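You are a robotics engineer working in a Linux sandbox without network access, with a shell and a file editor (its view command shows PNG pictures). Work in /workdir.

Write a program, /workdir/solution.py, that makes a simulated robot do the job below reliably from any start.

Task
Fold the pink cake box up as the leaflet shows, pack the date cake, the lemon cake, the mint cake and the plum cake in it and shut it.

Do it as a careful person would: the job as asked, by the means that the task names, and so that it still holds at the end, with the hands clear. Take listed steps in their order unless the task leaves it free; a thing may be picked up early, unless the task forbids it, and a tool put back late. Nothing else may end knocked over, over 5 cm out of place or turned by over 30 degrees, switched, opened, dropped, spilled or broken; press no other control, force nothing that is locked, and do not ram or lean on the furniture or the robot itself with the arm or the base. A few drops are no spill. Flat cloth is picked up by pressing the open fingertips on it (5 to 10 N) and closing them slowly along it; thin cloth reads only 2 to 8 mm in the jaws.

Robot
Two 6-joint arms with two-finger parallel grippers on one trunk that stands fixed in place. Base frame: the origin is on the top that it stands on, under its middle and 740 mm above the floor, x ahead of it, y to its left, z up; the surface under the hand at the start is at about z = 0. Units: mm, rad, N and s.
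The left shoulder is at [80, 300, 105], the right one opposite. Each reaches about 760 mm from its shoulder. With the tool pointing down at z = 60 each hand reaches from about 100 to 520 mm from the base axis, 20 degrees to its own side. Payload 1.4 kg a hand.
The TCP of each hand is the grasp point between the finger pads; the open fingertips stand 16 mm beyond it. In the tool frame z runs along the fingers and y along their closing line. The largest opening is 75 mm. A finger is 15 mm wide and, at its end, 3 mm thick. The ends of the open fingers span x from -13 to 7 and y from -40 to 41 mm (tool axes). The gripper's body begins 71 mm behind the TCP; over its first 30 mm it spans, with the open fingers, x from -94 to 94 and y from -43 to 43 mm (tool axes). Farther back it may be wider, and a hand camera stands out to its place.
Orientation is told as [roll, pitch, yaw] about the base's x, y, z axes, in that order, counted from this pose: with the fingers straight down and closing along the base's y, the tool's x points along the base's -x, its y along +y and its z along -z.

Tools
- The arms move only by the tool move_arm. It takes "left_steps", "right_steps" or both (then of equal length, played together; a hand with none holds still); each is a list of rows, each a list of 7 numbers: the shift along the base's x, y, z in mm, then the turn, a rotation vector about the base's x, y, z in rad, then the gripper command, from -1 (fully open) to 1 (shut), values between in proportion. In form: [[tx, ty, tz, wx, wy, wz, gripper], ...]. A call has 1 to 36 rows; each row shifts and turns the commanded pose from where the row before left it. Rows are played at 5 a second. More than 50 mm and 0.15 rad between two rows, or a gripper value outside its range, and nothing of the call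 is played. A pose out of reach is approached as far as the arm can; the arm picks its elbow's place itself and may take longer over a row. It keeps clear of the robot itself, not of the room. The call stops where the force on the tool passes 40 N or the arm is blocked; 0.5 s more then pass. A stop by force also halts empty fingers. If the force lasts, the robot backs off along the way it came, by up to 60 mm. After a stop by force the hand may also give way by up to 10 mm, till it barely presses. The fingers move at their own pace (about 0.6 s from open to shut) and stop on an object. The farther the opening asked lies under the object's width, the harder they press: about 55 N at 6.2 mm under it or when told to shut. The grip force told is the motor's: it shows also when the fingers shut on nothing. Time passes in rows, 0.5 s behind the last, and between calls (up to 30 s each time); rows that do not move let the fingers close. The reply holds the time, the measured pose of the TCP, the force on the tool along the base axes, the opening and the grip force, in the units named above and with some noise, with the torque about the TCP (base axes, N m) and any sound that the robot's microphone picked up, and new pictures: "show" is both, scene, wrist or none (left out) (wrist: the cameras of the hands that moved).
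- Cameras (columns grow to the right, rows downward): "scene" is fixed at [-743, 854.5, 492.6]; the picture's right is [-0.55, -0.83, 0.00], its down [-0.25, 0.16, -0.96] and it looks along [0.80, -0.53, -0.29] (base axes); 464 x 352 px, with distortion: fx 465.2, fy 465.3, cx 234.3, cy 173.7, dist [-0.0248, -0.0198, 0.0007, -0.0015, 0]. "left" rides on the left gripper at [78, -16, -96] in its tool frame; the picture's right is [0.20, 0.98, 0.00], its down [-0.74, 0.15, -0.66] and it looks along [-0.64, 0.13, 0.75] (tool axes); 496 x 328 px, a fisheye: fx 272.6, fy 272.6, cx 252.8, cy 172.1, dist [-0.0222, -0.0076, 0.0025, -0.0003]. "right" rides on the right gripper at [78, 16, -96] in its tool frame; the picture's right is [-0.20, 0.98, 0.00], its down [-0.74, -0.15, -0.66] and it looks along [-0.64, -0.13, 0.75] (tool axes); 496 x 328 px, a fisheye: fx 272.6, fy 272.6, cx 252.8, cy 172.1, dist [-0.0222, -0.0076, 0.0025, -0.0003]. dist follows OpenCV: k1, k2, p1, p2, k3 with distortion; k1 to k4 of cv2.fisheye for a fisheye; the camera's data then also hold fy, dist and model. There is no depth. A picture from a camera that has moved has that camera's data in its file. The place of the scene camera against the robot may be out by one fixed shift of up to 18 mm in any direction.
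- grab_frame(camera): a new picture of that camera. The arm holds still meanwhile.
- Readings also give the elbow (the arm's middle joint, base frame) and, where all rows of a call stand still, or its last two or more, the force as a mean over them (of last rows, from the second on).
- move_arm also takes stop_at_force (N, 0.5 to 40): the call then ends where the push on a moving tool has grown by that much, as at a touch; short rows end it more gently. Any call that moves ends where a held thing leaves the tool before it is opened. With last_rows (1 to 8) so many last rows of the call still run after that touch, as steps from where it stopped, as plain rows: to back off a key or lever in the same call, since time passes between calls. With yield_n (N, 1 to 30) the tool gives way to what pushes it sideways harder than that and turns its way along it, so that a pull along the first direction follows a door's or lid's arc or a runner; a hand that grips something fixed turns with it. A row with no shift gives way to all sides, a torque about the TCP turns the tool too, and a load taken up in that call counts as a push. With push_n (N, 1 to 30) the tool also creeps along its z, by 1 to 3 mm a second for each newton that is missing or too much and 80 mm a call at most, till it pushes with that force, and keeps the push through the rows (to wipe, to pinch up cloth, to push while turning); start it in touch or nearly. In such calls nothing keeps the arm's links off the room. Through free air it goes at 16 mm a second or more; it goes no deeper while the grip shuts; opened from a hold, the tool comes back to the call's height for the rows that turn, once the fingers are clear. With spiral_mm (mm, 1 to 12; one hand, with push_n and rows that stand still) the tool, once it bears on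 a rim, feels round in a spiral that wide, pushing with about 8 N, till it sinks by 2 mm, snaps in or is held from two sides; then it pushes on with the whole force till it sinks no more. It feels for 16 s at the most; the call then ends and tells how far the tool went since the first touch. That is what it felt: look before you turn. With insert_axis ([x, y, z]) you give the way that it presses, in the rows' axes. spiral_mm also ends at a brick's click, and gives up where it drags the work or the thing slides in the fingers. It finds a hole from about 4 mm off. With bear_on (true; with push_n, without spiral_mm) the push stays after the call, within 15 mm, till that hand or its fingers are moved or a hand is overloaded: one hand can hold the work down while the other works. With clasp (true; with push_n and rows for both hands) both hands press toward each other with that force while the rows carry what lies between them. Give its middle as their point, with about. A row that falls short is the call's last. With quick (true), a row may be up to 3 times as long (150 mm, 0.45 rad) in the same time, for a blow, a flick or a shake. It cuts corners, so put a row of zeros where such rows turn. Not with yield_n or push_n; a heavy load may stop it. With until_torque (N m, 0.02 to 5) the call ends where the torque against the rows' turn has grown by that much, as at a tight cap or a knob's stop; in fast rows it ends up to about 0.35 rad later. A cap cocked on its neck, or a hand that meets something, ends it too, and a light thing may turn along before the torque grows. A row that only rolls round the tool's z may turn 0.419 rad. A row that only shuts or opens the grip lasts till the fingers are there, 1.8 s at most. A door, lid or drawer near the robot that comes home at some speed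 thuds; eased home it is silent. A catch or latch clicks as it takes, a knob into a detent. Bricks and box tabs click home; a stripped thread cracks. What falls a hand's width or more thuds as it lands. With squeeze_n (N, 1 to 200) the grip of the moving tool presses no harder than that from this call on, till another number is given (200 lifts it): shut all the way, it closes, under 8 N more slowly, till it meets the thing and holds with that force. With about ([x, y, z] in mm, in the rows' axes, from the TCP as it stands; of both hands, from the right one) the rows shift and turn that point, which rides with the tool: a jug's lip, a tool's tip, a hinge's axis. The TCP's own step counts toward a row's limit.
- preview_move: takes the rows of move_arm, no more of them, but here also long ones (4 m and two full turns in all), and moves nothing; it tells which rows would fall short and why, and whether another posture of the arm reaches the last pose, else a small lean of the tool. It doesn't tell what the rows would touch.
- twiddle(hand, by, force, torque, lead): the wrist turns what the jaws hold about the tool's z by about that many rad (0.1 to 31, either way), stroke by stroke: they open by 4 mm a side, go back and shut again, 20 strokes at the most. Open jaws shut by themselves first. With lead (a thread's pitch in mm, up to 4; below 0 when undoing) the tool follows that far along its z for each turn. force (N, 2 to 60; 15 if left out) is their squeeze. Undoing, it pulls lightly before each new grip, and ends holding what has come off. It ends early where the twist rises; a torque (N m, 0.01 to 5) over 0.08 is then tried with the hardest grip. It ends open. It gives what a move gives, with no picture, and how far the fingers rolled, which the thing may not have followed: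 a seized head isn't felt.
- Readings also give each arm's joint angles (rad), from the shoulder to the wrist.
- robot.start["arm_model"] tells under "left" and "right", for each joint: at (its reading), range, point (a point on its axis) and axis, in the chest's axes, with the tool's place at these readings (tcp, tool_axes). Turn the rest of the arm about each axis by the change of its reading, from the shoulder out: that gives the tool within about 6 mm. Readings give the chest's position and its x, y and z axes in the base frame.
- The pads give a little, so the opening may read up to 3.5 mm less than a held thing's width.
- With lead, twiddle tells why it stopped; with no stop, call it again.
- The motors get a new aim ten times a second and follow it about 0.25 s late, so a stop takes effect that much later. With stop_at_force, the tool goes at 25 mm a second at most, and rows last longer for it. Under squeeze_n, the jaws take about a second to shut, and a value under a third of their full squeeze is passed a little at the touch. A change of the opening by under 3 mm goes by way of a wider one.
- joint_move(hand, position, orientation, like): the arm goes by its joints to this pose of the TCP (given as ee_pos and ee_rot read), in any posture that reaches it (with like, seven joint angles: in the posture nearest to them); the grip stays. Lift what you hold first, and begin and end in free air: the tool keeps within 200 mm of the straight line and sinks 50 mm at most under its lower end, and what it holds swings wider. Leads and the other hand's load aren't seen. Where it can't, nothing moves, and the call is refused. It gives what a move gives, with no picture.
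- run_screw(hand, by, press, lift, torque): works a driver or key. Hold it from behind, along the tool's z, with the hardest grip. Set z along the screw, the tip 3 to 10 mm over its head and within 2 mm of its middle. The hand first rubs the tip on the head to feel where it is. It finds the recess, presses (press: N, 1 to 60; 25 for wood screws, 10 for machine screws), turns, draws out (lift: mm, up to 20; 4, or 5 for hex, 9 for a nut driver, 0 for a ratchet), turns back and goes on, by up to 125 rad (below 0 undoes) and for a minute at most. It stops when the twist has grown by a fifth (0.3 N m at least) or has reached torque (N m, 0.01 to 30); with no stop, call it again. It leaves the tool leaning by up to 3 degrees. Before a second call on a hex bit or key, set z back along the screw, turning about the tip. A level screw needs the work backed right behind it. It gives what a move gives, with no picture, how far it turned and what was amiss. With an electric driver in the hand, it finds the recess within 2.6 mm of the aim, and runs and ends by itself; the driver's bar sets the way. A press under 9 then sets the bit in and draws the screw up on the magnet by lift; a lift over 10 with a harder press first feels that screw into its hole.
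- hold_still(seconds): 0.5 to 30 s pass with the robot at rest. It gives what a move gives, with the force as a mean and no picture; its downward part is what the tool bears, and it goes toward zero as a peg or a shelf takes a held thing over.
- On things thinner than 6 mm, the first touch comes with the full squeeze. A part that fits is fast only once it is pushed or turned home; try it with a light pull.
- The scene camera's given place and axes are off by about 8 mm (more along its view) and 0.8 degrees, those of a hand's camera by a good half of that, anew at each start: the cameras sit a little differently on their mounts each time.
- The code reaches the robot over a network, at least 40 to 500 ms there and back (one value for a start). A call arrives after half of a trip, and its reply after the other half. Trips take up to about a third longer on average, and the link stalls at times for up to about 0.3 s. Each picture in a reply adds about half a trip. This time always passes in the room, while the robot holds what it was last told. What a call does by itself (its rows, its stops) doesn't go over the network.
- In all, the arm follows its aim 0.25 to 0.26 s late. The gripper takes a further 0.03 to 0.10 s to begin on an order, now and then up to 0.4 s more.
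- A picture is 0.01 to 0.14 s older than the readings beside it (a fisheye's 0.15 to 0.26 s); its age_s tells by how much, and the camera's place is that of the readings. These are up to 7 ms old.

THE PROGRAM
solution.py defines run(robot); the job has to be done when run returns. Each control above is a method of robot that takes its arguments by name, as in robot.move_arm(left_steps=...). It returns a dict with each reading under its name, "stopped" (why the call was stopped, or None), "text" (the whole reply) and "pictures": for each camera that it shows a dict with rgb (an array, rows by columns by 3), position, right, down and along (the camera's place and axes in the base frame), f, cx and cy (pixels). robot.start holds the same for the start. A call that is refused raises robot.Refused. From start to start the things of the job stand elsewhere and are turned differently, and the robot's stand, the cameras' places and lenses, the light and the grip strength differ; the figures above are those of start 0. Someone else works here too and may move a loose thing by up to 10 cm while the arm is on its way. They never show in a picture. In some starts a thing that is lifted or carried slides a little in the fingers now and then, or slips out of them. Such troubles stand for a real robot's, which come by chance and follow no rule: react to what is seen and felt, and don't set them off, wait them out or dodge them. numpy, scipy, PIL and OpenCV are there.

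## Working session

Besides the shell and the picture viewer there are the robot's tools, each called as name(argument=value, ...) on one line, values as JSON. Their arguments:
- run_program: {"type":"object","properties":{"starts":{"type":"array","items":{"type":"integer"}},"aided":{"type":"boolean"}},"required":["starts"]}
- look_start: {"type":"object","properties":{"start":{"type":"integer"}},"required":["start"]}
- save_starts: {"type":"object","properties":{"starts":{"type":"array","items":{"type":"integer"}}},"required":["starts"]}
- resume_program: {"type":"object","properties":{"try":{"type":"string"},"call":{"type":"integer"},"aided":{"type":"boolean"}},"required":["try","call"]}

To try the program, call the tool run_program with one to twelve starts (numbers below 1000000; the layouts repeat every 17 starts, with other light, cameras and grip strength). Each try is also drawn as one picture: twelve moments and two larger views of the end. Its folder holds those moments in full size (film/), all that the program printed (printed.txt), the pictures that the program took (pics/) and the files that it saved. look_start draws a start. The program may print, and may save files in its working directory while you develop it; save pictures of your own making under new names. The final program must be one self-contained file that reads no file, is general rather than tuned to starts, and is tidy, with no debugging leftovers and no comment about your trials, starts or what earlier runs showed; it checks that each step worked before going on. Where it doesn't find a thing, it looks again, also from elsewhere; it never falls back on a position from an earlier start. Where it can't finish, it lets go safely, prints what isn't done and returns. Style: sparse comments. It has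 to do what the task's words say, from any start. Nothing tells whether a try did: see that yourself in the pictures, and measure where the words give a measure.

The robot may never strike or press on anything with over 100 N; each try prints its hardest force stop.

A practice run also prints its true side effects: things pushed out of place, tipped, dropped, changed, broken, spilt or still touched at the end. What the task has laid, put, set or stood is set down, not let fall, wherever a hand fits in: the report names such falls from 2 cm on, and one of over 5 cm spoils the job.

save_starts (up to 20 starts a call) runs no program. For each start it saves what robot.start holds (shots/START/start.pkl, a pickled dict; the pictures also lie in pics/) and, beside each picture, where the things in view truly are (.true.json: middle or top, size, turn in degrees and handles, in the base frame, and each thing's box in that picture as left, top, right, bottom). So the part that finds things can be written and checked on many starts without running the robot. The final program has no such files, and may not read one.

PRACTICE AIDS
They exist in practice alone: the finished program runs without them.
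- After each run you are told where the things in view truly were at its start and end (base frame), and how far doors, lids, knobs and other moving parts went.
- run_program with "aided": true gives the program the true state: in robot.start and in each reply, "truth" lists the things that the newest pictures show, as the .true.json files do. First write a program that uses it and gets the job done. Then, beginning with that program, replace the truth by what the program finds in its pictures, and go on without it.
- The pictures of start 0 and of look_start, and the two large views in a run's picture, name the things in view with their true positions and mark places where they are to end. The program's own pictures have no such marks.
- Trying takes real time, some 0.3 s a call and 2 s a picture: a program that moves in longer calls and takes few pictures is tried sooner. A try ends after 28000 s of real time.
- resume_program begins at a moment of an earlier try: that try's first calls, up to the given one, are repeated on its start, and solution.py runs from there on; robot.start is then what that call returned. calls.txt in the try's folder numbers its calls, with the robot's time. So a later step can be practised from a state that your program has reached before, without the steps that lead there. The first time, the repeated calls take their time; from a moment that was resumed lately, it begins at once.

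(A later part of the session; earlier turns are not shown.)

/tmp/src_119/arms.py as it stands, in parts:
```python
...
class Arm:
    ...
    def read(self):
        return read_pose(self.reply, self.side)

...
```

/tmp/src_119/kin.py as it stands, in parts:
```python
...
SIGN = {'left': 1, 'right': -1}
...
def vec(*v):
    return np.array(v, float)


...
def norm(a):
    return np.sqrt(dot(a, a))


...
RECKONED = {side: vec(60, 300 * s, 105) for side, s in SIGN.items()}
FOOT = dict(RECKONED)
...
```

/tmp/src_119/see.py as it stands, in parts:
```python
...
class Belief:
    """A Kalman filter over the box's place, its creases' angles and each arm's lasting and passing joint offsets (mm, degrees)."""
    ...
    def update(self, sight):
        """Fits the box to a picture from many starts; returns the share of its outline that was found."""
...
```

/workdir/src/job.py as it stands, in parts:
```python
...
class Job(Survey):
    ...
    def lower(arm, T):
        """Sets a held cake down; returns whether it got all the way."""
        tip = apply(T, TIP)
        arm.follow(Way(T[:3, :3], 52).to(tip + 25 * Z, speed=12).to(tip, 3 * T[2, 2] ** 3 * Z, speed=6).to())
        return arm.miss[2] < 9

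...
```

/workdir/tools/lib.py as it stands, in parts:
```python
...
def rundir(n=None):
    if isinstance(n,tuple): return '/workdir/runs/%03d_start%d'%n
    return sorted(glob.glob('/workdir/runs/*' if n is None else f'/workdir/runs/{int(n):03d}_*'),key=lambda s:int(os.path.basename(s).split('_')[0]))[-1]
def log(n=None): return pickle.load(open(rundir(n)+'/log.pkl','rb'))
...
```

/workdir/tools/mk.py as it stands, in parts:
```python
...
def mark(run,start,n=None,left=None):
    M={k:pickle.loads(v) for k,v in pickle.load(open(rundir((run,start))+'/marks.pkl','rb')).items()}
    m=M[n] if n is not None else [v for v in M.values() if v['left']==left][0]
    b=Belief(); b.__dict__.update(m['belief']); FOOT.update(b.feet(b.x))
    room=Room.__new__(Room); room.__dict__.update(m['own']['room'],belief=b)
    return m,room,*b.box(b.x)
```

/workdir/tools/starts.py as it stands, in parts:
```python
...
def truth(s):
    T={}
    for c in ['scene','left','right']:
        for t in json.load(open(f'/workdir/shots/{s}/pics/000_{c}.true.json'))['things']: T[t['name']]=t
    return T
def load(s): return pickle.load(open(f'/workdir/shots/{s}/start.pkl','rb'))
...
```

```bash
cd /workdir && cat src/cakes.py; cat src/kin.py | sed -n 60,175p
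```

```text
SLOTS = np.array([pose((sx * (32 + dx) - 3, sy * (32 + dy), CARD)) for sx, sy, dx, dy in product((1, -1), (1, -1), (0, 6), (0, 6))])
# tilt of the hand; place of the fingertips ahead of the cake's middle and above its bottom
GRIPS = np.array([(0, 0, 7), (12, 2, 8), (22, 3, 9), (30, 4, 9.5), (36, 5, 10), (41, 3, 11), (46, 1, 12), (50, 0, 13), (50, -7, 13), (52, -11, 14)])
GRASPS = np.array([[flat(0, 0, k * np.pi / 2) @ pose((x, 0, z), rot(-tilt * DEG * Y) @ DOWN) @ pose(-TIP) for k in range(4)] for tilt, x, z in GRIPS])
GRIP_COSTS = GRIPS[:, 0] / 10 - np.minimum(GRIPS[:, 1], 0) / 2
SKEWS = vec(0, 8, -8, 15, -15)


def lifted(side, T):
    """Tool poses above grasps; far out they lie nearer to the arm's foot."""
    out, T = (T[..., :3, 3] - FOOT[side]) * (1, 1, 0), T.copy()
    T[..., :3, 3] += 66 * Z - out * np.interp(norm(out), (570, 630), (0, 0.038))[..., None]
    return T


def nearer_side(p):
    return min(SIGN, key=lambda side: norm(p - FOOT[side]))


def turned_like(C, model):
    """The one of a cake's four like poses that is turned most like the model."""
    return C @ flat(0, 0, np.round((heading(model) - heading(C)) / (np.pi / 2)) * np.pi / 2)


def under_flaps(C):
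    """How far a packed cake reaches to where the lid's wings and flap come down."""
    x, y, _ = apply(C, 22 * CORNERS).T
    return max(x.max() - 64, np.abs(y).max() - 65)


def best_grasps(room, side, places, others):
    """For each place of a cake and each tilt: how easy the best grasp is, and the tool's pose in it."""
    B, angles = room.belief.box(room.belief.x)
    T = places[:, None, None] @ GRASPS
    margin, P = ease(room, side, np.stack([T, lifted(side, T)], -3), 56, 0 * Z, True)
    ok = margin > 0
    P = P[ok][..., 0, :, :]
    gaps = np.min([from_panels(apply(inv(B), P), angles, raised_panels(angles)), from_cakes(P, others), room.from_board(P)], 0) - RADII
    gaps[..., :FINGERS] += 14
    margin[ok] = np.minimum(np.minimum(margin[ok], gaps.min((-1, -2))), ENOUGH)
    return margin.max(-1), np.take_along_axis(T, margin.argmax(-1)[..., None, None, None], 2)[:, :, 0]


def free_spots(room, side, others):
    """Places on the table where an arm can set a cake down for a new grasp."""
    B, angles = room.belief.box(room.belief.x)
    spots = np.array([flat(*FOOT[side][:2], az) @ pose(r * X) for r in range(280, 601, 25) for az in np.arange(-1.6, 1.6, 25 / r)])
    p = spots[:, :3, 3]
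    gaps = [from_panels(apply(inv(B), p), angles, PANELS) - 10, from_cakes(p, others), room.from_board(p), from_body(p),
            from_leaflet(p, room.leaflet), 25 - room.beyond(p, room.table)]
    return spots[np.min(gaps, 0) > 50]


def plan_carry(room, side, C, places, others, worth):
    """Score, arm, place and the two tool poses with which a cake is best carried to one of the places."""
    if not len(places):
        return -np.inf,
    (here, picks), (there, drops) = (best_grasps(room, side, spots, others) for spots in (C[None], places))
    margin = np.minimum(here, there)
    scores = np.where(margin > 2, np.minimum(margin, 18) - GRIP_COSTS + worth[:, None], -np.inf)
    k, tilt = np.unravel_index(scores.argmax(), scores.shape)
    return scores[k, tilt], side, places[k], picks[0, tilt], drops[k, tilt]


def plan_packing(room, C, others):
    """How a cake gets into the box, or else to a place from where it can; None if it cannot be picked up."""
    slots = room.belief.box(room.belief.x)[0] @ SLOTS
    gap = from_cakes(slots[:, :3, 3], others) - CAKE[0]
    slots, worth = slots[gap > 2], (2 * np.minimum(gap, 9) - np.abs(SLOTS[:, :2, 3] + (3, 0)).sum(-1) + 66)[gap > 2]
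    plans = [plan_carry(room, side, C, slots, others, worth) for side in SIGN]
    if max(plan[0] for plan in plans) < 4 and len(slots):
        ends = {side: best_grasps(room, side, slots, others)[0].max(0) for side in SIGN}
        for side in SIGN:
            spots = free_spots(room, side, [C, *others])
            onward = np.max([np.minimum(best_grasps(room, taker, spots, others)[0], ends[taker]).max(-1) for taker in SIGN], 0)
            worth = np.minimum(onward, 20) - 30 - norm(spots[:, :3, 3] - C[:3, 3]) / 100
            skewed = C @ flat(0, 0, SKEWS * DEG)
            margins = best_grasps(room, side, skewed, others)[0]
            k = np.argmax(np.where(margins > 2, np.minimum(margins, 18) - GRIP_COSTS, -99).max(-1) - np.abs(SKEWS) / 3)
            plans.append(plan_carry(room, side, skewed[k], spots[onward > 6], others, worth[onward > 6]))
    score, *plan = max(plans, key=lambda plan: plan[0])
    return plan if score > -np.inf else None


def pack_task(room, angles):
    """The box has to lie where an arm reaches all its corners, and not in the way to the cakes."""
    side = nearer_side(room.board[:3, 3])
    ways = []
    for tilt, grasps in zip(GRIPS[:3, 0], GRASPS):
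        for grasp in grasps:
            way = Way(grasp[:3, :3], 60)
            for slot, lift in product(SLOTS[::4], (0, 66 * Z)):
                way.to(apply(slot @ grasp, TIP) + lift)
            ways.append(way.offered(tilt))
    task = Task(clear_ways(ways, angles, set(PANELS) - set(carried('lid'))), [angles])
    task.sides = side,
    for C in room.cakes.values():
        q, reach = inverse(side, np.array([pointing(side, apply(C, 10 * Z), tilt) for tilt in range(10, 75, 4)]))
        task.keep_free += list(np.c_[spheres(side, q[np.argmax(reach > 0.08)], WIDE), RADII + 15][FINGERS:])
    return task


def shove_way(C, R, depth, slant, length):
    """The straight flank of the shut fingers squares a cake and sweeps it along; returns the way and the cake's track."""
    flank, ahead = R[:, 0], unit(R[:, 2] * (1, 1, 0))
    along = np.cos(slant * DEG) * flank - np.sin(slant * DEG) * ahead
    face = max(ring(4) @ C[:3, :3].T, key=lambda normal: normal @ along)
    rolled = -22 * np.sign(face @ ahead) * (1 - face @ flank + abs(face @ ahead))
    tip = apply(C, 13 * Z) + (depth + max(rolled, 0)) * ahead
    first, last = tip - (10 + 22 * np.abs(flank @ C[:3, :2]).sum()) * flank - 9 * along, tip - 31 * flank + length * along
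    way = Way(R).to(first + 38 * Z - 8 * ahead).to(first, speed=8).to(last, speed=5).to(last - 8 * flank).to(last - 8 * flank + 38 * Z, speed=20)
    return way.offered(None, 99 * (face @ along < 0.85 or length < 2.3 * abs(rolled))), C[:3, 3] + np.linspace(0.25, 1, 4)[:, None] * (length * along + rolled * ahead)


def remoteness(side, p, turn):
    """A cake's distance from an arm; one that is turned against the arm counts as farther."""
    out = p - FOOT[side]
    return max(norm(out[:2]) + 8 * wrap(4 * (turn - np.arctan2(out[1], out[0]))) ** 2, 675)


def plan_shove(room, C, others):
    """An arm and its way to bring a cake nearer that lies too far off to be grasped."""
    side, (B, angles) = nearer_side(C[:3, 3]), room.belief.box(room.belief.x)
    out, offers, best = C[:3, 3] - FOOT[side], [], Plan(-40)
    for roll, hook, tilt, depth, slant, length in product((90, -90), (-8, 0, 8, 16), (50, 58, 63, 67), (26, 16), (28, 18, 4), (25, 38, 55, 75)):
        turn = np.arctan2(out[1], out[0]) - np.sign(roll) * hook * DEG
        way, track = shove_way(C, rot(turn * Z) @ rot(-tilt * DEG * Y) @ rot(roll * DEG * Z) @ DOWN, depth, slant, length)
        gain, inset = remoteness(side, C[:3, 3], heading(C)) - remoteness(side, track[-1], turn), BOARD[0] - np.abs(apply(inv(room.board), track)[:, :2]).max(-1)
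        safety = min(inset[-1] - 12 if C[2, 3] > 5 else -inset.max() - 26, 2 * (np.min(from_cakes(track, others)) - 18), 20)
        if gain > 8 and safety > 0:
            offers.append((1.5 * gain + 1.5 * safety - length / 10 - tilt / 3 + depth - way.cost - 40, way.offered((roll, hook, tilt, depth, slant, length))))
    for worth, way in sorted(offers, key=lambda offer: -offer[0]):
        if worth + 10 > best.score:
            (margin,), P = way_ease(room, side, np.eye(4)[None], way, True)
            P = P[0, :, 0]
            gaps = np.min([from_panels(apply(inv(B), P), angles, raised_panels(angles)), from_cakes(P, others) + 3, room.from_board(P) + 3], 0) - RADII
            margin = min(margin, gaps.min(), 10)
            if margin > 0 and worth + margin > best.score:
                best = Plan(worth + margin, C, side, way)
    if not best.way:
        raise Trouble('a cake lies out of reach')
    return best


def frame(z, y):
    z = unit(z)
    y = unit(y - z * np.dot(y, z))
    return np.column_stack([np.cross(y, z), y, z])


def blend(A, B, s):
    R = rot(s * rotvec(B[:3, :3] @ A[:3, :3].T)) @ A[:3, :3]
    return pose(A[:3, 3] + s * (B[:3, 3] - A[:3, 3]), R)


def flat(x, y, yaw):
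    T = np.tile(np.eye(4), np.shape(yaw) + (1, 1))
    T[..., 0, 0] = T[..., 1, 1] = np.cos(yaw)
    T[..., 0, 1], T[..., 1, 0], T[..., 0, 3], T[..., 1, 3] = -np.sin(yaw), np.sin(yaw), x, y
    return T


def heading(T):
    return np.arctan2(T[..., 1, 0], T[..., 0, 0])


def dot(a, b):
    return np.einsum('...i,...i', a, b)


def norm(a):
    return np.sqrt(dot(a, a))


Q_LO = vec(-2.58, -1.535, 0.30, -1.535, 0.035, -2.059)
Q_HI = vec(3.01, 2.059, 3.054, 1.535, 3.106, 2.059)
UPPER, FORE, FORE_RISE, WRIST, HAND, HAND_OFFSET = 264.0, 245.0, 60.0, 74.0, 166.3, 44.0
# Where the arms' feet stand by the robot's own reckoning, and by what the cameras have told so far
RECKONED = {side: vec(60, 300 * s, 105) for side, s in SIGN.items()}
FOOT = dict(RECKONED)
STIFFNESS = vec(80, 80, 80, 10, 10, 10) * 1000
UNREAD_GIVE = 0.115
FRICTION_LAG = vec(0.4, 0.65, 0.65, 0.45, 0.5, 0.45) * DEG


def forward(side, q, feet=FOOT):
    """Tool poses, joint points and joint axes for any array of joint angles."""
    s = SIGN[side]
    q = np.moveaxis(np.asarray(q, float), -1, 0)[..., None]
    out = np.cos(q[0]) * X - s * np.sin(q[0]) * Y
    across = np.cos(q[0]) * Y + s * np.sin(q[0]) * X

    def link(angle):
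        return np.sin(angle) * out + np.cos(angle) * Z

    fore, last = q[1] + q[2], q[1] + q[2] + q[3]
    shoulder = feet[side] + 20 * out
    elbow = shoulder + UPPER * link(q[1])
    wrist = elbow + FORE * link(fore) + FORE_RISE * link(fore - np.pi / 2)
    hand = wrist + WRIST * link(last)
    up = link(last - np.pi / 2)
    z = np.sin(q[4]) * link(last) - s * np.cos(q[4]) * across
    level = s * np.cos(q[4]) * link(last) + np.sin(q[4]) * across
    x = -np.cos(q[5]) * up - s * np.sin(q[5]) * level
    y = np.cos(q[5]) * level - s * np.sin(q[5]) * up
    T = np.zeros(z.shape[:-1] + (4, 4))
    T[..., :3, :] = np.stack([x, y, z, hand + HAND * z + HAND_OFFSET * x], -1)
    T[..., 3, 3] = 1
    return (T, np.stack([shoulder - 20 * out, shoulder, elbow, wrist, hand, hand], -2),
            np.stack([0 * z - s * Z, across, across, across, s * up, -s * z], -2))


def inverse(side, T, feet=FOOT):
    """Joint angles for tool poses and their least distance (rad) from a limit; negative if out of reach."""
    s = SIGN[side]
    x, y, z, p = np.moveaxis(T[..., :3, :], -1, 0)
    hand = p - HAND * z - HAND_OFFSET * x - feet[side]
    az = np.arctan2(hand[..., 1], hand[..., 0])
    cos, sin = np.cos(az)[..., None], np.sin(az)[..., None]
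    out, across = cos * X + sin * Y, cos * Y - sin * X
    pitch = np.pi / 2 - np.arctan2(dot(z, out), -z[..., 2])
    swing = np.arcsin(np.clip(dot(z, across), -1, 1))
    up = out * np.sin(pitch)[..., None] + Z * np.cos(pitch)[..., None]
    roll = np.arctan2(dot(y, up), -dot(x, up))
    r, h = dot(hand, out) - 20 - WRIST * np.cos(pitch), hand[..., 2] + WRIST * np.sin(pitch)
    fore, d = np.hypot(FORE, FORE_RISE), np.hypot(r, h)
    bend = np.arccos(np.clip((d * d - UPPER ** 2 - fore ** 2) / (2 * UPPER * fore), -1, 0.98))
    q2 = np.arctan2(r, h) - np.arctan2(fore * np.sin(bend), UPPER + fore * np.cos(bend))
    q3 = bend + np.arctan2(FORE_RISE, FORE)
    q = np.stack([-s * az, q2, q3, pitch - q2 - q3 + np.pi / 2, np.pi / 2 + s * swing, -s * roll], -1)
    return q, np.minimum(np.minimum(q - Q_LO, Q_HI - q).min(-1), (UPPER + fore - 3 - d) / 50)


def jacobian(side, q, point=None):
    T, points, axes = forward(side, q)
    point = T[..., :3, 3] if point is None else point
    return np.concatenate([np.cross(axes, point[..., None, :] - points), axes], -1)


def read_pose(reply, side):
    return pose(reply[side + '_ee_pos'], Rotation.from_euler('xyz', reply[side + '_ee_rot']).as_matrix() @ DOWN)


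def sag(side, q):
    """How far the hand's weight bends the joints beyond their readings."""
    return jacobian(side, q, apply(forward(side, q)[0], vec(-40, 0, -125)))[:, 2] * -14 * UNREAD_GIVE / STIFFNESS


def climb(score, start, spread, rounds=9, tries=400, keep=12):
    """Random search that narrows round by round; score takes rows of values and the width of the search (1 at first)."""
    rng, pool = np.random.default_rng(0), np.atleast_2d(start)
    for width in 0.62 ** np.arange(rounds):
        pool = np.vstack([pool, rng.choice(pool, tries) + rng.normal(size=(tries, pool.shape[1])) * spread * width])
        scores = score(pool, width)
        pool = pool[np.argsort(-scores)[:keep]]
    return pool[0], scores.max()
```

```bash
cd /workdir && cat src/room.py; cat tools/lib.py; python3 - <<'E'
import json,glob
for s in (15,16):
    f=sorted(glob.glob(f'/workdir/shots/{s}/**/*scene*.true.json',recursive=True))[0]
    d=json.load(open(f))
    for t in (d if isinstance(d,list) else d.get('things',d)):
        if 'centre' in t: print(s,t['name'],t['centre'],t.get('yaw'),t.get('size'))
E
```

```text
# Spheres that cover the hand (x, y, z, radius in the tool's frame; last column: which finger it rides on)
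HAND_SPHERES = np.array(
    [(x, f * y, z, r, f) for f in (1, -1) for x, y, z, r in (
        (0, 2, 11, 5), (-7, 3, -1, 11), (-4, 6, -20, 11), (-28, 5, -22, 12), (-4, 9, -44, 14), (-54, 10, -51, 19))]
    + [(x, y, -80, 26, 0) for x in (-12, -72) for y in (-22, 22)]
    + [(-44, 0, -125, 38, 0), (20, 0, -108, 12, 0), (48, 0, -102, 14, 0)], float)
ARM_RADII = vec(34, 34, 36, 49, 42, 32, 32, 42, 42, 43)
RADII = np.r_[HAND_SPHERES[:, 3], 19, ARM_RADII]
WARY_RADII = RADII + np.r_[np.zeros(len(RADII) - 10), 6, 6, 8, 12, 26, 15, 8, 4, 0, 0]
FINGERS = 12


def hand_spheres(T, opening, sign=0):
    local = np.vstack([HAND_SPHERES, (78, -16 * sign, -96, 0, 0)])
    local = local[:, :3] + Y * local[:, 4:] * np.asarray(opening, float)[..., None, None] / 2
    return local @ np.swapaxes(T[..., :3, :3], -1, -2) + T[..., None, :3, 3]


def spheres(side, q, opening):
    """Middles of the spheres that cover an arm; the first FINGERS of them are the fingers."""
    T, points, axes = forward(side, q)
    _, shoulder, elbow, wrist, hand, _ = np.moveaxis(points, -2, 0)
    fore = (wrist - elbow) / np.hypot(FORE, FORE_RISE)
    knee = elbow + 60 * fore + 45 * np.cross(fore, axes[..., 1, :])
    links = ([shoulder + s * (elbow - shoulder) for s in (0.3, 0.52, 0.74, 1)] + [knee + s * (wrist - knee) for s in (0, 0.35, 0.65, 1)]
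             + [hand, hand + 68 * SIGN[side] * axes[..., 4, :]])
    return np.concatenate([hand_spheres(T, opening, SIGN[side]), np.stack(links, -2)], -2)


def from_segment(p, a, b):
    s = np.clip(dot(p - a, b - a) / dot(b - a, b - a), 0, 1)
    return norm(p - a - s[..., None] * (b - a))


def from_block(p, low, high):
    d = np.maximum(low - p, p - high)
    return norm(np.maximum(d, 0)) + np.minimum(d.max(-1), 0)


def from_stand(p):
    """Distance from the mast and the arms' feet."""
    parts = [from_segment(p, vec(0, 0, 0), vec(0, 0, 45)) - 46, from_segment(p, vec(0, 0, 60), vec(-230, 0, 700)) - 26]
    return np.min(parts + [from_segment(p, foot * (1, 1, 0), foot) - 46 for foot in FOOT.values()], 0)


STAND_BALLS = np.vstack([np.linspace((0, 0, 0, 46), (0, 0, 40, 40), 3), np.linspace((0, 0, 60, 26), (-115, 0, 380, 26), 10)]
                        + [np.linspace((*foot[:2], 0, 55), (*foot, 50), 3) for foot in FOOT.values()])


def from_body(p):
    """Distance from the zone round the stand that the robot keeps its hands out of."""
    p = np.stack([p[..., 0], np.abs(p[..., 1]), p[..., 2]], -1)
    return np.min([from_segment(p, vec(0, 0, 0), vec(0, 0, 45)) - 54, from_segment(p, vec(0, 0, 60), vec(-230, 0, 700)) - 36,
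                   from_segment(p, vec(60, 300, 0), vec(60, 300, 100)) - 71, from_block(p, vec(-140, 195, 0), vec(94, 405, 43)) - 8], 0)


LEAFLET = vec(210, 96.5, 265)
RIDGE = 48.0


def from_leaflet(p, T):
    x, y, z = np.moveaxis(apply(inv(T), p), -1, 0)
    section, ridge = np.stack([y, z], -1), vec(RIDGE, LEAFLET[2] + 15)
    d = np.minimum(*(from_segment(section, vec(s * LEAFLET[1], 0), ridge) for s in (1, -1)))
    d = np.where(z < np.interp(y, [-LEAFLET[1], RIDGE, LEAFLET[1]], [0, ridge[1], 0]), -d, d)
    d = np.stack([d, np.abs(x) - LEAFLET[0]], -1)
    return norm(np.maximum(d, 0)) + np.minimum(d.max(-1), 0)


def from_panels(p, angles, names):
    """Distance of points in the box's frame from the named panels."""
    frames = panel_frames(angles)
    d = np.full(p.shape[:-1], np.inf)
    for name in names:
        outline = np.array(PANELS[name][3])
        d = np.minimum(d, from_block(apply(inv(frames[name]), p), vec(*outline.min(0), 0), vec(*outline.max(0), CARD)))
    return d


def between_arms(a, b):
    return (norm(a[..., :, None, :] - b[..., None, :, :]) - WARY_RADII[:, None] - WARY_RADII).min((-1, -2))


BOARD, CAKE = vec(85, 85, 9), vec(26, 26, 22)
CORNERS = np.array([(1, 1, 0), (-1, 1, 0), (-1, -1, 0), (1, -1, 0)], float)


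def apart(A, B, half):
    """How far the corners of a square lie apart in two poses."""
    return norm(apply(A, half * CORNERS) - apply(B, half * CORNERS)).max()


def from_cakes(p, cakes):
    return np.min([from_block(apply(inv(C), p), -CAKE, CAKE) for C in cakes], 0, initial=np.inf)


class Room:
    """What stands on the table. The table itself is taken to reach only as far as things stand on it."""

    def __init__(self, things, belief, hands):
        self.leaflet, self.board, self.cakes = things['leaflet'], things['board'], {name: things[name] for name in FLAVOURS}
        self.belief, blank = belief, belief.box(belief.x)[0]
        feet = [foot + 55 * CORNERS for foot in (*FOOT.values(), 0 * X)]
        ground = np.vstack([apply(self.leaflet, CORNERS * LEAFLET), apply(self.board, CORNERS * BOARD), apply(blank, CORNERS * 130), *feet])
        self.table, self.air = (ConvexHull(p[:, :2]).equations for p in (ground, np.vstack([ground, apply(blank, CORNERS * 230), apply(self.board, CORNERS * 125), hands])))

    @staticmethod
    def beyond(p, edges):
        return (p[..., :2] @ edges[:, :2].T + edges[:, 2]).max(-1)

    def from_board(self, p):
        return from_block(apply(inv(self.board), p), -BOARD, BOARD)

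    def from_goods(self, p):
        d = np.full(p.shape[:-1], 50.0)
        low = p[..., 2] < 100
        d[low] = np.minimum(self.from_board(p[low]), from_cakes(p[low], self.cakes.values()))
        return np.maximum(d, p[..., 2] - BOARD[2] - CAKE[2])

    def gaps(self, P, busy=False):
        """Clearances of an arm's spheres from each kind of thing, the board and its cakes last; busy fingers may touch the table."""
        parts = ((lambda p: from_leaflet(p, self.leaflet) - 10, slice(None)), (lambda p: 55 - self.beyond(p, self.air), slice(None)),
                 (from_body, slice(-10)), (from_stand, slice(-7, None)), (lambda p: p[..., 2], slice(FINGERS * busy, None)), (self.from_goods, slice(-10)))
        return [(distance(P[..., part, :]) - RADII[part]).min(-1) for distance, part in parts]

    def for_box(self, B, points):
        """Least clearance of the box; flat card slides under the stand and may overhang a little."""
        p = apply(B, points)
        d = np.minimum(np.minimum(from_leaflet(p, self.leaflet) - 4, self.from_goods(p) - 8), 70 - self.beyond(p, self.table))
        return np.minimum(d, np.where(points[:, 2] > 5, from_stand(p), np.inf)).min(-1)
import sys,pickle,glob,json,os
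sys.path.insert(0,'/workdir/tools')
from mont import mont
import starts
for _f in open('/workdir/src/LIB').read().split(): exec(compile(open(f'/workdir/src/{_f}.py').read(),_f+'.py','exec'))
_bi=Belief.__init__
def _init(b,st=None):
    _bi(b,st or {h:vec(0,.435,1.292,1.421,1.564,0) for h in SIGN})
    if st is None: b.levers={h:(0*a,c) for h,(a,c) in b.levers.items()}
Belief.__init__=_init
np.set_printoptions(precision=2,suppress=True,linewidth=170)
def rundir(n=None):
    if isinstance(n,tuple): return '/workdir/runs/%03d_start%d'%n
    return sorted(glob.glob('/workdir/runs/*' if n is None else f'/workdir/runs/{int(n):03d}_*'),key=lambda s:int(os.path.basename(s).split('_')[0]))[-1]
def log(n=None): return pickle.load(open(rundir(n)+'/log.pkl','rb'))
def bgr(a): return np.ascontiguousarray(a[...,::-1])
LEAF={6:(560,-160,175),13:(220,-560,120),15:(675,-134,174)}
def layout(s):
    T=starts.truth(s); t=T['pink cake box']; B=flat(*t['centre'][:2],(t['yaw']-90)*DEG)
    t=T.get('cake box leaflet'); l=(*t['centre'][:2],t['yaw']) if t else LEAF[s]
    c=np.array([T[n+' cake']['centre'] for n in('date','lemon','mint','plum')]); m=c.mean(0); v=c[0]-m
    b=Belief(); b.stir(0,B)
    d=starts.load(s); hands=np.vstack([vec(*d[h+'_ee_pos'])+40*CORNERS for h in SIGN])
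    things={n:pose(9*Z)@flat(*T[n+' cake']['centre'][:2],T[n+' cake']['yaw']*DEG) for n in FLAVOURS}
    return Room(dict(things,leaflet=flat(l[0],l[1],l[2]*DEG),board=flat(m[0],m[1],np.arctan2(v[1],v[0])+np.pi/4)),b,hands),B
ALL=[0,1,2,20,4,5,6,7,8,9,10,11,12,13,14,15,16]
def xyh(B): return '(%d,%d,%d)'%(B[0,3],B[1,3],heading(B)/DEG)

def why(room, side, B, way):
    """the limiting terms of ease for one way"""
    keys=way.keys(); T=B@keys.poses(); op=keys.openings(); F=np.array([w['force'] for w in keys.points])@B[:3,:3].T
    q,reach=inverse(side,T); tips=T[:,:3,3]+T[:,:3,:3]@TIP; J=jacobian(side,q,tips)[...,:3]; bend=dot(J,F[:,None])/STIFFNESS
    P=spheres(side,q,op); lim=np.minimum(q-Q_LO,Q_HI-q)
    return dict(reach=round(200*reach.min()),joint=int(lim.min(0).argmin()),jl=round(200*lim.min()),leaf=round((from_leaflet(P,room.leaflet)-8-RADII).min()),room=np.min(room.gaps(P,True),-1).round(),defl=round(3*(98-norm((J*bend[...,None]).sum(-2))).min()))
FOLDED=dict({n:0 for n in PANELS},**{n:90 for n in('side+','side-','fear+','fear-','bear+','bear-','front','top','inner')})
FLAPPED=dict(FOLDED,**{'wing+':75,'wing-':75,'tuck':88})
15 pink cake box [299.0, 209.0, 2.0] 99.0 [163.0, 173.0, 3.0]
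15 date cake [778.0, 272.0, 20.0] -173.0 [52.0, 52.0, 22.0]
15 lemon cake [688.0, 267.0, 20.0] -177.0 [52.0, 52.0, 22.0]
15 mint cake [692.0, 177.0, 20.0] -173.0 [52.0, 52.0, 22.0]
15 plum cake [782.0, 182.0, 20.0] 175.0 [52.0, 52.0, 22.0]
15 pink cake box right front ear [394.0, 331.0, 2.0] None None
15 pink cake box front wall [409.0, 226.0, 2.0] None None
15 pink cake box wall top [436.0, 231.0, 2.0] None None
15 pink cake box inner wall [462.0, 235.0, 2.0] None None
15 pink cake box right side [283.0, 313.0, 2.0] None None
15 pink cake box left front ear [427.0, 122.0, 2.0] None None
15 pink cake box left side [316.0, 105.0, 2.0] None None
15 pink cake box right back ear [174.0, 296.0, 2.0] None None
15 pink cake box back wall [190.0, 191.0, 2.0] None None
15 pink cake box left back ear [207.0, 87.0, 2.0] None None
16 pink cake box [359.0, 147.0, 2.0] 102.0 [163.0, 173.0, 3.0]
16 date cake [735.0, 186.0, 20.0] -138.0 [52.0, 52.0, 22.0]
16 lemon cake [664.0, 131.0, 20.0] -142.0 [52.0, 52.0, 22.0]
16 mint cake [719.0, 60.0, 20.0] -138.0 [52.0, 52.0, 22.0]
16 plum cake [790.0, 115.0, 20.0] -150.0 [52.0, 52.0, 22.0]
16 pink cake box right front ear [447.0, 273.0, 2.0] None None
16 pink cake box right side [337.0, 251.0, 2.0] None None
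16 pink cake box front wall [467.0, 169.0, 2.0] None None
16 pink cake box wall top [494.0, 175.0, 2.0] None None
16 pink cake box inner wall [520.0, 180.0, 2.0] None None
16 pink cake box right back ear [229.0, 228.0, 2.0] None None
16 cake box leaflet [597.0, -164.0, 133.0] 173.0 [420.0, 193.0, 265.0]
16 pink cake box back wall [250.0, 125.0, 2.0] None None
16 pink cake box left front ear [490.0, 66.0, 2.0] None None
16 pink cake box left side [380.0, 43.0, 2.0] None None
```

save_starts(starts=[33,50,67,84,101,118,32,49,66,83])

```text
shots/33: start.pkl, pics/000_scene.true.json, pics/000_right.true.json, pics/000_left.true.json
shots/50: start.pkl, pics/000_scene.true.json, pics/000_right.true.json, pics/000_left.true.json
shots/67: start.pkl, pics/000_scene.true.json, pics/000_right.true.json, pics/000_left.true.json
shots/84: start.pkl, pics/000_scene.true.json, pics/000_right.true.json, pics/000_left.true.json
shots/101: start.pkl, pics/000_scene.true.json, pics/000_right.true.json, pics/000_left.true.json
shots/118: start.pkl, pics/000_scene.true.json, pics/000_right.true.json, pics/000_left.true.json
shots/32: start.pkl, pics/000_scene.true.json, pics/000_right.true.json, pics/000_left.true.json
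shots/49: start.pkl, pics/000_scene.true.json, pics/000_right.true.json, pics/000_left.true.json
shots/66: start.pkl, pics/000_scene.true.json, pics/000_right.true.json, pics/000_left.true.json
shots/83: start.pkl, pics/000_scene.true.json, pics/000_right.true.json, pics/000_left.true.json
```

```bash
cd /workdir && cat tools/starts.py; python3 - <<'E'
import sys; sys.path.insert(0,'tools')
import starts, numpy as np
for s in (16,33,50,67,84,101,118,15,32,49,66,83):
    T=starts.truth(s); d=starts.load(s)
    print(s,[ (T[n+' cake']['centre'][:2]) for n in ('date','lemon','mint','plum')], T['pink cake box']['centre'][:2], d['left_ee_pos'], d['arm_model']['left']['joints'][0]['point'] if 'joints' in d['arm_model']['left'] else list(d['arm_model']['left'])[:5])
E
ls runs | grep -E 'start(33|32|16|15)$' | tr '\n' ' '
```

```text
import json,pickle,sys
def truth(s):
    T={}
    for c in ['scene','left','right']:
        for t in json.load(open(f'/workdir/shots/{s}/pics/000_{c}.true.json'))['things']: T[t['name']]=t
    return T
def load(s): return pickle.load(open(f'/workdir/shots/{s}/start.pkl','rb'))
if __name__=='__main__':
  for s in map(int,sys.argv[1:]):
    T=truth(s); d=load(s)
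    print(s,s%17,d['left_ee_pos'],d['right_ee_pos'],d['pictures']['scene']['position'],end=' ')
    for n in ['pink cake box','cake box leaflet','plum cake']:
        t=T.get(n)
        if t: print(n[:4],t.get('centre',t.get('top'))[:2],t['yaw'],t['size'] if n[0]=='p' else '',end=' ')
    print()
16 [[735.0, 186.0], [664.0, 131.0], [719.0, 60.0], [790.0, 115.0]] [359.0, 147.0] [396.9, 295.6, 127.5] ['at', 'range', 'point', 'axis', 'slides']
33 [[735.0, 186.0], [664.0, 131.0], [719.0, 60.0], [790.0, 115.0]] [359.0, 147.0] [397.4, 295.6, 128.0] ['at', 'range', 'point', 'axis', 'slides']
50 [[735.0, 186.0], [664.0, 131.0], [719.0, 60.0], [790.0, 115.0]] [359.0, 147.0] [396.8, 295.4, 127.4] ['at', 'range', 'point', 'axis', 'slides']
67 [[735.0, 186.0], [664.0, 131.0], [719.0, 60.0], [790.0, 115.0]] [359.0, 147.0] [397.2, 295.7, 127.5] ['at', 'range', 'point', 'axis', 'slides']
84 [[735.0, 186.0], [664.0, 131.0], [719.0, 60.0], [790.0, 115.0]] [359.0, 147.0] [396.8, 295.7, 127.5] ['at', 'range', 'point', 'axis', 'slides']
101 [[735.0, 186.0], [664.0, 131.0], [719.0, 60.0], [790.0, 115.0]] [359.0, 147.0] [397.2, 295.7, 127.6] ['at', 'range', 'point', 'axis', 'slides']
118 [[735.0, 186.0], [664.0, 131.0], [719.0, 60.0], [790.0, 115.0]] [359.0, 147.0] [396.9, 295.7, 127.6] ['at', 'range', 'point', 'axis', 'slides']
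15 [[778.0, 272.0], [688.0, 267.0], [692.0, 177.0], [782.0, 182.0]] [299.0, 209.0] [396.7, 295.8, 120.5] ['at', 'range', 'point', 'axis', 'slides']
32 [[778.0, 272.0], [688.0, 267.0], [692.0, 177.0], [782.0, 182.0]] [299.0, 209.0] [396.6, 295.7, 120.6] ['at', 'range', 'point', 'axis', 'slides']
49 [[778.0, 272.0], [688.0, 267.0], [692.0, 177.0], [782.0, 182.0]] [299.0, 209.0] [396.6, 295.9, 120.4] ['at', 'range', 'point', 'axis', 'slides']
66 [[778.0, 272.0], [688.0, 267.0], [692.0, 177.0], [782.0, 182.0]] [299.0, 209.0] [396.7, 295.8, 120.9] ['at', 'range', 'point', 'axis', 'slides']
83 [[778.0, 272.0], [688.0, 267.0], [692.0, 177.0], [782.0, 182.0]] [299.0, 209.0] [396.6, 295.9, 120.6] ['at', 'range', 'point', 'axis', 'slides']
109_start15 109_start16 111_start16 112_start15 114_start15 115_start15 116_start15 117_start15 117_start16 118_start15 118_start16 118_start32 118_start33 119_start15 119_start16 120_start15 120_start16 
```

```bash
cd /workdir && cat tools/mk.py; grep -n "FOOT" src/see.py src/survey.py; python3 - <<'E'
exec(open('tools/lib.py').read())
for run,s in (118,16),(118,33),(119,16),(120,16),(118,15),(118,32),(120,15),(120,0),(120,4),(120,14):
    M=pickle.load(open(rundir((run,s))+'/marks.pkl','rb'))
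    L=log((run,s))
    k=[e['keep'] for e in L if 'keep' in e and 'post' in e['keep']]
    if not k: print(run,s,'none'); continue
    b=Belief(); b.__dict__.update(pickle.loads(k[-1]['post']))
    print(run,s,{k:(v if not hasattr(v,'shape') or v.size<8 else v.shape) for k,v in b.__dict__.items() if k in('feet',)}, b.x[-8:] if 0 else '', [m for m in dir(b) if 'foot' in m.lower()])
    try: print({h:b.foot(h,b.x) if b.foot.__code__.co_argcount>2 else b.foot(h) for h in SIGN})
    except Exception as e: print(e)
E
sed -n 95,241p src/see.py
```

```text
exec(open('/workdir/tools/kept.py').read())
def mark(run,start,n=None,left=None):
    M={k:pickle.loads(v) for k,v in pickle.load(open(rundir((run,start))+'/marks.pkl','rb')).items()}
    m=M[n] if n is not None else [v for v in M.values() if v['left']==left][0]
    b=Belief(); b.__dict__.update(m['belief']); FOOT.update(b.feet(b.x))
    room=Room.__new__(Room); room.__dict__.update(m['own']['room'],belief=b)
    return m,room,*b.box(b.x)
src/see.py:240:            FOOT.update(self.feet(x))
118 16 {}  []
'Belief' object has no attribute 'foot'
118 33 {}  []
'Belief' object has no attribute 'foot'
119 16 {}  []
'Belief' object has no attribute 'foot'
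120 16 {}  []
'Belief' object has no attribute 'foot'
118 15 {}  []
'Belief' object has no attribute 'foot'
118 32 {}  []
'Belief' object has no attribute 'foot'
120 15 {}  []
'Belief' object has no attribute 'foot'
120 0 {}  []
'Belief' object has no attribute 'foot'
120 4 {}  []
'Belief' object has no attribute 'foot'
120 14 {}  []
'Belief' object has no attribute 'foot'
    def __init__(self, view, side, q, seat, opening, balls):
        self.view, self.side, self.q, self.seat = view, side, q, seat
        self.rgb = cv2.GaussianBlur(view.rgb.astype(np.float32), (0, 0), 1.0)
        self.pink = np.log(self.rgb + 6) @ np.float32([1, -1.6, 0.6])
        rays = view.rays(np.stack(np.meshgrid(np.arange(2, view.w + 2, 4), np.arange(2, view.h + 2, 4)), -1))
        ahead = rays @ balls[:, :3].T
        hit = (ahead > 0) & (dot(balls[:, :3], balls[:, :3]) - ahead ** 2 < (balls[:, 3] + 3) ** 2)
        self.range = np.where(hit, ahead - balls[:, 3], 1e4).min(-1).astype(np.float32)
        for points in *finger_outlines(opening), RAIL:
            hull = cv2.convexHull(np.round(view.project(points, seat) / 4 - 0.5).astype(np.int32))
            cv2.polylines(cv2.fillConvexPoly(self.range, hull, 0), [hull], True, 0, 2)

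    def shows(self, uv, distance):
        u, v = np.moveaxis(np.clip(uv, 0, (self.view.w - 1, self.view.h - 1)).astype(int) // 4, -1, 0)
        return self.view.inside(uv, 4) & (self.range[v, u] > distance)

    def offsets(self, edges, reach):
        """How far along its normal each outline point finds its edge, and how plain (0 to 1) that is."""
        steps = np.arange(-reach - 3, reach + 4.0)
        line = edges.uv[:, None] + steps[:, None] * edges.normal[:, None]
        aside = edges.normal[:, None, ::-1] * (1.5, -1.5)
        level = sum(sample(self.pink, line + s * aside) for s in (-1, 0, 1)) / 3
        drop = (level[:, :-4] + level[:, 1:-3] - level[:, 3:-1] - level[:, 4:]) / 2
        drop = np.where(edges.sure[:, None], drop, np.abs(drop))
        peak = (drop[:, 1:-1] >= np.maximum(drop[:, :-2], drop[:, 2:])) & self.shows(line[:, 3:-3], 1)
        plain = peak * np.clip((drop[:, 1:-1] - 0.04) / 0.08, 0, 1)
        i, k = np.arange(len(line)), ((plain + peak * drop[:, 1:-1]) / (1 + (steps[3:-3] / reach) ** 2)).argmax(1)
        a, b, c = drop[i, k], drop[i, k + 1], drop[i, k + 2]
        return steps[k + 3] + np.clip(0.5 * (c - a) / np.maximum(2 * b - a - c, 1e-4), -1, 1), plain[i, k]


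CREASES = slice(3, 2 + len(NAMES))
JOINTS = {side: slice(CREASES.stop + 12 * i, CREASES.stop + 12 * (i + 1)) for i, side in enumerate(SIGN)}
FOUND = 0.62
JOINT_OFFSET, JOINT_PLAY = vec(0.6, 1.1, 1.1, 2.5, 1.6, 2.0), vec(0.2, 0.12, 0.15, 0.25, 0.25, 0.3)


class Belief:
    """A Kalman filter over the box's place, its creases' angles and each arm's lasting and passing joint offsets (mm, degrees)."""

    def __init__(self, starts):
        self.x, self.starts = np.zeros(JOINTS['right'].stop), starts
        self.levers = {side: (jacobian(side, q)[:, :3].T * DEG, sag(side, q) / DEG) for side, q in starts.items()}
        self.P = np.diag(np.r_[40, 40, 10, np.full(len(NAMES) - 1, 0.3), np.tile(np.r_[JOINT_OFFSET, JOINT_PLAY], 2)] ** 2)
        self.postures, self.fixed, self.suspects = dict.fromkeys(SIGN, np.zeros(6)), set(NAMES), []

    @staticmethod
    def box(x):
        return flat(x[0], x[1], x[2] * DEG), dict(zip(NAMES, np.r_[0, x[CREASES]]))

    def offsets(self, side, x=None):
        return (self.x if x is None else x)[JOINTS[side]].reshape(2, 6).sum(0) * DEG

    def feet(self, x):
        """The readings are true in the start posture, so an arm's errors there show as a shift of its foot."""
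        return {side: RECKONED[side] - lever @ (x[JOINTS[side]][:6] + bend) for side, (lever, bend) in self.levers.items()}

    def doubt(self, name):
        return np.sqrt(np.diag(self.P)[2 + NAMES.index(name)])

    def expect(self, name, angle, doubt):
        (self.fixed.add if doubt < 1 else self.fixed.discard)(name)
        k = 2 + NAMES.index(name)
        self.P[k] = self.P[:, k] = 0
        self.x[k], self.P[k, k] = angle, doubt ** 2

    def stir(self, shift, B=None, creases=0.0):
        self.P[:3, :3] += np.diag(vec(shift, shift, shift / 3) ** 2)
        self.P[CREASES, CREASES] += np.diag([(creases * (name not in self.fixed)) ** 2 for name in NAMES[1:]])
        if B is not None:
            self.x[:3] = B[0, 3], B[1, 3], heading(B) / DEG

    def suspect(self, B=None, **angles):
        """Notes another state that the next pictures are to be tried against."""
        B, angles = self.box(self.x)[0] if B is None else B, dict(self.box(self.x)[1], **angles)
        self.suspects.append([B[0, 3], B[1, 3], self.x[2] + wrap(heading(B) - self.x[2] * DEG) / DEG, *(angles[name] for name in NAMES[1:])])

    def moved(self, side, q):
        play = np.arange(len(self.x))[JOINTS[side]][6:]
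        fade = np.ones(len(self.x))
        fade[play] = 0.7 * np.exp(-norm(q - self.postures[side]))
        self.x, self.P, self.postures[side] = self.x * fade, self.P * fade * fade[:, None], q
        self.P[play, play] += (1 - fade[play] ** 2) * JOINT_PLAY ** 2

    def slopes(self, sight, x):
        """The edges in view, and how they move across the picture with each part of the state."""
        T, points, axes = forward(sight.side, sight.q + self.offsets(sight.side, x), self.feet(x))
        edges = Edges(sight, T @ sight.seat, *self.box(x))
        slope = dot(sight.view.project(edges.p + 0.1 * np.eye(3)[:, None], T @ sight.seat) - edges.uv, edges.normal).T / 0.1
        points = np.vstack([dot(edges.frames, HINGE_POINTS[:, None])[:, :3], points])
        axes = np.vstack([Z, dot(edges.frames, HINGE_AXES[:, None])[1:, :3], -axes])
        swing = (np.cross(edges.p, slope) @ axes.T + slope @ np.cross(points, axes).T) * DEG
        J = np.zeros((len(slope), len(x)))
        J[:, :CREASES.stop] = np.hstack([slope[:, :2], swing[:, :-6] * CARRIES.T[edges.owner]])
        J[:, JOINTS[sight.side]] = np.hstack([swing[:, -6:] + slope @ self.levers[sight.side][0], swing[:, -6:]])
        return edges, J

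    def haze(self, sight, names, P=None):
        """The doubt about the hand's place over the box and about the named creases; under 1 is good enough."""
        P = self.P if P is None else P
        tip, J = apply(forward(sight.side, sight.q)[0], TIP), np.zeros((3, len(self.x)))
        J[:, :3] = -np.column_stack([X, Y, np.cross(Z, tip - self.x[:3]) * DEG])
        lever = jacobian(sight.side, sight.q, tip)[:, :3].T * DEG
        J[:, JOINTS[sight.side]] = np.hstack([lever - self.levers[sight.side][0], lever])
        return np.sqrt(max([np.trace(J @ P @ J.T) / 16] + [np.diag(P)[2 + NAMES.index(name)] / 16 for name in names]))

    def promise(self, sight, names):
        edges, J = self.slopes(sight, self.x)
        return self.haze(sight, names, np.linalg.inv(np.linalg.inv(self.P) + J.T @ (J * 0.2 * (edges.weight * edges.sure)[:, None])))

    def refine(self, sight, x, firmness, reaches):
        """Gauss-Newton from x: the state, its information, its score and the share of the sure outline that was found."""
        for reach in reaches:
            edges, J = self.slopes(sight, x)
            if len(J) < 4 or x[CREASES].max() > 140:
                return x, firmness, -99.0, 0.0
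            miss, plain = sight.offsets(edges, reach)
            step = np.zeros(len(x))
            for scale in reach, reach / 2, reach / 3:
                w = plain * edges.weight * np.where(edges.sure, 0.5, 0.12) / (1 + ((miss - J @ step) / max(scale, 1.5)) ** 2) ** 2
                H = J.T @ (J * w[:, None]) + firmness
                step = np.linalg.solve(H, J.T @ (w * miss) - firmness @ (x - self.x))
            x = x + step
        found = plain * np.exp(-0.5 * (miss / 1.5) ** 2)
        score = np.where(edges.sure, 1.7 * found - 0.7, 0.6 * found - 0.15) @ edges.weight - (x - self.x) @ firmness @ (x - self.x) / 3
        return x, H, score, (found * edges.sure) @ edges.weight / (edges.sure @ edges.weight + 4)

    def update(self, sight):
        """Fits the box to a picture from many starts; returns the share of its outline that was found."""
        self.moved(sight.side, sight.q)
        firmness, doubt, rng = np.linalg.inv(self.P), np.sqrt(np.diag(self.P)), np.random.default_rng(0)
        fits = [self.refine(sight, np.r_[x, self.x[len(x):]], firmness, (20, 10, 5, 3)) for x in [self.x, *self.suspects]]
        for _ in range(1 + (doubt[CREASES].max() > 5)):
            starts = np.tile(max(fits, key=lambda fit: fit[2])[0], (int(min(4 + doubt[0] ** 2 / 12, 150)), 1))
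            starts[:, :3] = self.x[:3] + rng.normal(size=(len(starts), 3)) * (doubt[:3] + (3, 3, 1))
            fits += [self.refine(sight, x, firmness, (30, 20, 10, 5, 3)) for x in starts]
            for k in np.flatnonzero(doubt[CREASES] > 5) + CREASES.start:
                best = max(fits, key=lambda fit: fit[2])[0]
                for angle in np.arange(max(self.x[k] - 3 * doubt[k], min(self.x[k] - 10, 0)), min(self.x[k] + 3 * doubt[k], 130), 9):
                    fits.append(self.refine(sight, np.r_[best[:k], angle, best[k + 1:]], firmness, (10, 5, 3)))
        scores = np.array([fit[2] for fit in fits])
        x, H, _, share = self.refine(sight, fits[scores.argmax()][0], firmness, (3, 3))
        if share >= FOUND:
            rivals = np.average([(fit[0] - x) ** 2 for fit in fits], 0, np.exp((scores - scores.max()) / 1.2))
            self.x, self.P = x, np.linalg.inv(H) + np.diag(rivals * (np.arange(len(x)) < CREASES.stop))
            FOOT.update(self.feet(x))
        return share
```

```bash
cd /workdir && python3 - <<'E'
exec(open('tools/mk.py').read())
for run,s in (118,16),(118,33),(119,16),(118,15),(118,32),(120,0),(120,1),(120,2),(120,4),(120,7),(120,8),(120,9),(120,11),(120,12),(120,14):
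    M=pickle.load(open(rundir((run,s))+'/marks.pkl','rb'))
    if not M: print(run,s,'no marks'); continue
    m,room,B,a=mark(run,s,n=max(M))
    print(run,s,(FOOT['left']-RECKONED['left']).round(), 'r plum16 %.0f'%norm((vec(790,115,0)-FOOT['left'])[:2]))
E
```

```text
118 16 [0. 0. 0.] r plum16 753
118 33 [0. 0. 0.] r plum16 753
119 16 [-18.   3.   1.] r plum16 771
118 15 [0. 0. 0.] r plum16 753
118 32 [0. 0. 0.] r plum16 753
120 0 [ 7. -4.  1.] r plum16 745
120 1 [ 0. -2.  0.] r plum16 753
120 2 [ 3. -7.  1.] r plum16 749
120 4 [26. -2. -3.] r plum16 728
120 7 [-4. -2.  3.] r plum16 757
120 8 [ 2. -6.  3.] r plum16 750
120 9 [-8.  1.  4.] r plum16 761
120 11 [14. -0.  1.] r plum16 739
120 12 [ 5. -1.  1.] r plum16 748
120 14 [ 6.  2. -1.] r plum16 748
```

```bash
cd /workdir && python3 - <<'E'
exec(open('tools/mk.py').read())
L=log((120,16))
for e in L:
    if 30<=e['n']<=35 or e['n'] in (51,52,53):
        print(e['n'],e['call'],e['stopped'],e.get('left_ee_pos'),e.get('left_ft_force'),e.get('left_joint angles'), [l for l in e['text'].split('\n') if 'short' in l or 'row' in l][:2])
        if e['stopped']: print(np.array(e['kw']['left_steps']).round(2))
E
```

```text
30 grab_frame None None None None []
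31 move_arm None [646.0, 166.7, 117.3] [-5.7, 0.9, -1.9] [0.14, 0.796, 0.0, 0.927, 0.77, 1.531, 1.419] []
32 grab_frame None None None None []
33 move_arm None [757.1, 231.3, 53.0] [-4.9, -0.2, -0.1] [0.03, 1.147, 0.0, 0.707, 0.382, 1.545, 1.503] []
34 move_arm stopped in row 9 (left hand): the arm was blocked (hand on something outside); the commanded pose is now the measured one [766.9, 227.0, -1.1] [3.8, -0.1, -0.1] [0.03, 1.292, 0.0, 0.632, 0.319, 1.524, 1.503] ['stopped in row 9 (left hand): the arm was blocked (hand on something outside); the commanded pose is now the measured one']
[[ -8.9   -5.   -20.06  -0.01   0.04  -0.03   1.  ]
 [  9.71  -1.76  -5.19  -0.    -0.02  -0.     1.  ]
 [  2.36  -1.33 -15.38   0.     0.02  -0.     1.  ]
 [  0.95  -0.28  -2.5    0.    -0.    -0.     1.  ]
 [ -6.01   0.63 -21.09   0.01   0.04   0.     1.  ]
 [ -4.46   0.55 -13.05   0.     0.03  -0.     1.  ]
 [ -4.71   0.56 -12.91   0.     0.03  -0.     1.  ]
 [ -4.96   0.57 -12.77   0.     0.03  -0.     1.  ]
 [ -1.1    0.12  -2.72   0.     0.01  -0.     1.  ]]
35 move_arm None [745.1, 227.8, 48.6] [3.9, 0.5, 0.2] [0.03, 1.082, 0.0, 0.841, 0.326, 1.524, 1.503] []
51 move_arm None [751.9, 233.0, 53.3] [1.5, 0.0, 0.4] [0.03, 1.131, 0.0, 0.719, 0.412, 1.552, 1.504] []
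52 move_arm None [765.8, 227.7, -3.0] [-2.5, 0.2, 2.8] [0.03, 1.288, 0.0, 0.641, 0.323, 1.529, 1.499] []
53 move_arm None [714.8, 208.6, -0.3] [2.5, 0.6, 1.9] [0.068, 0.991, 0.0, 1.232, 0.012, 1.552, 1.524] []
```

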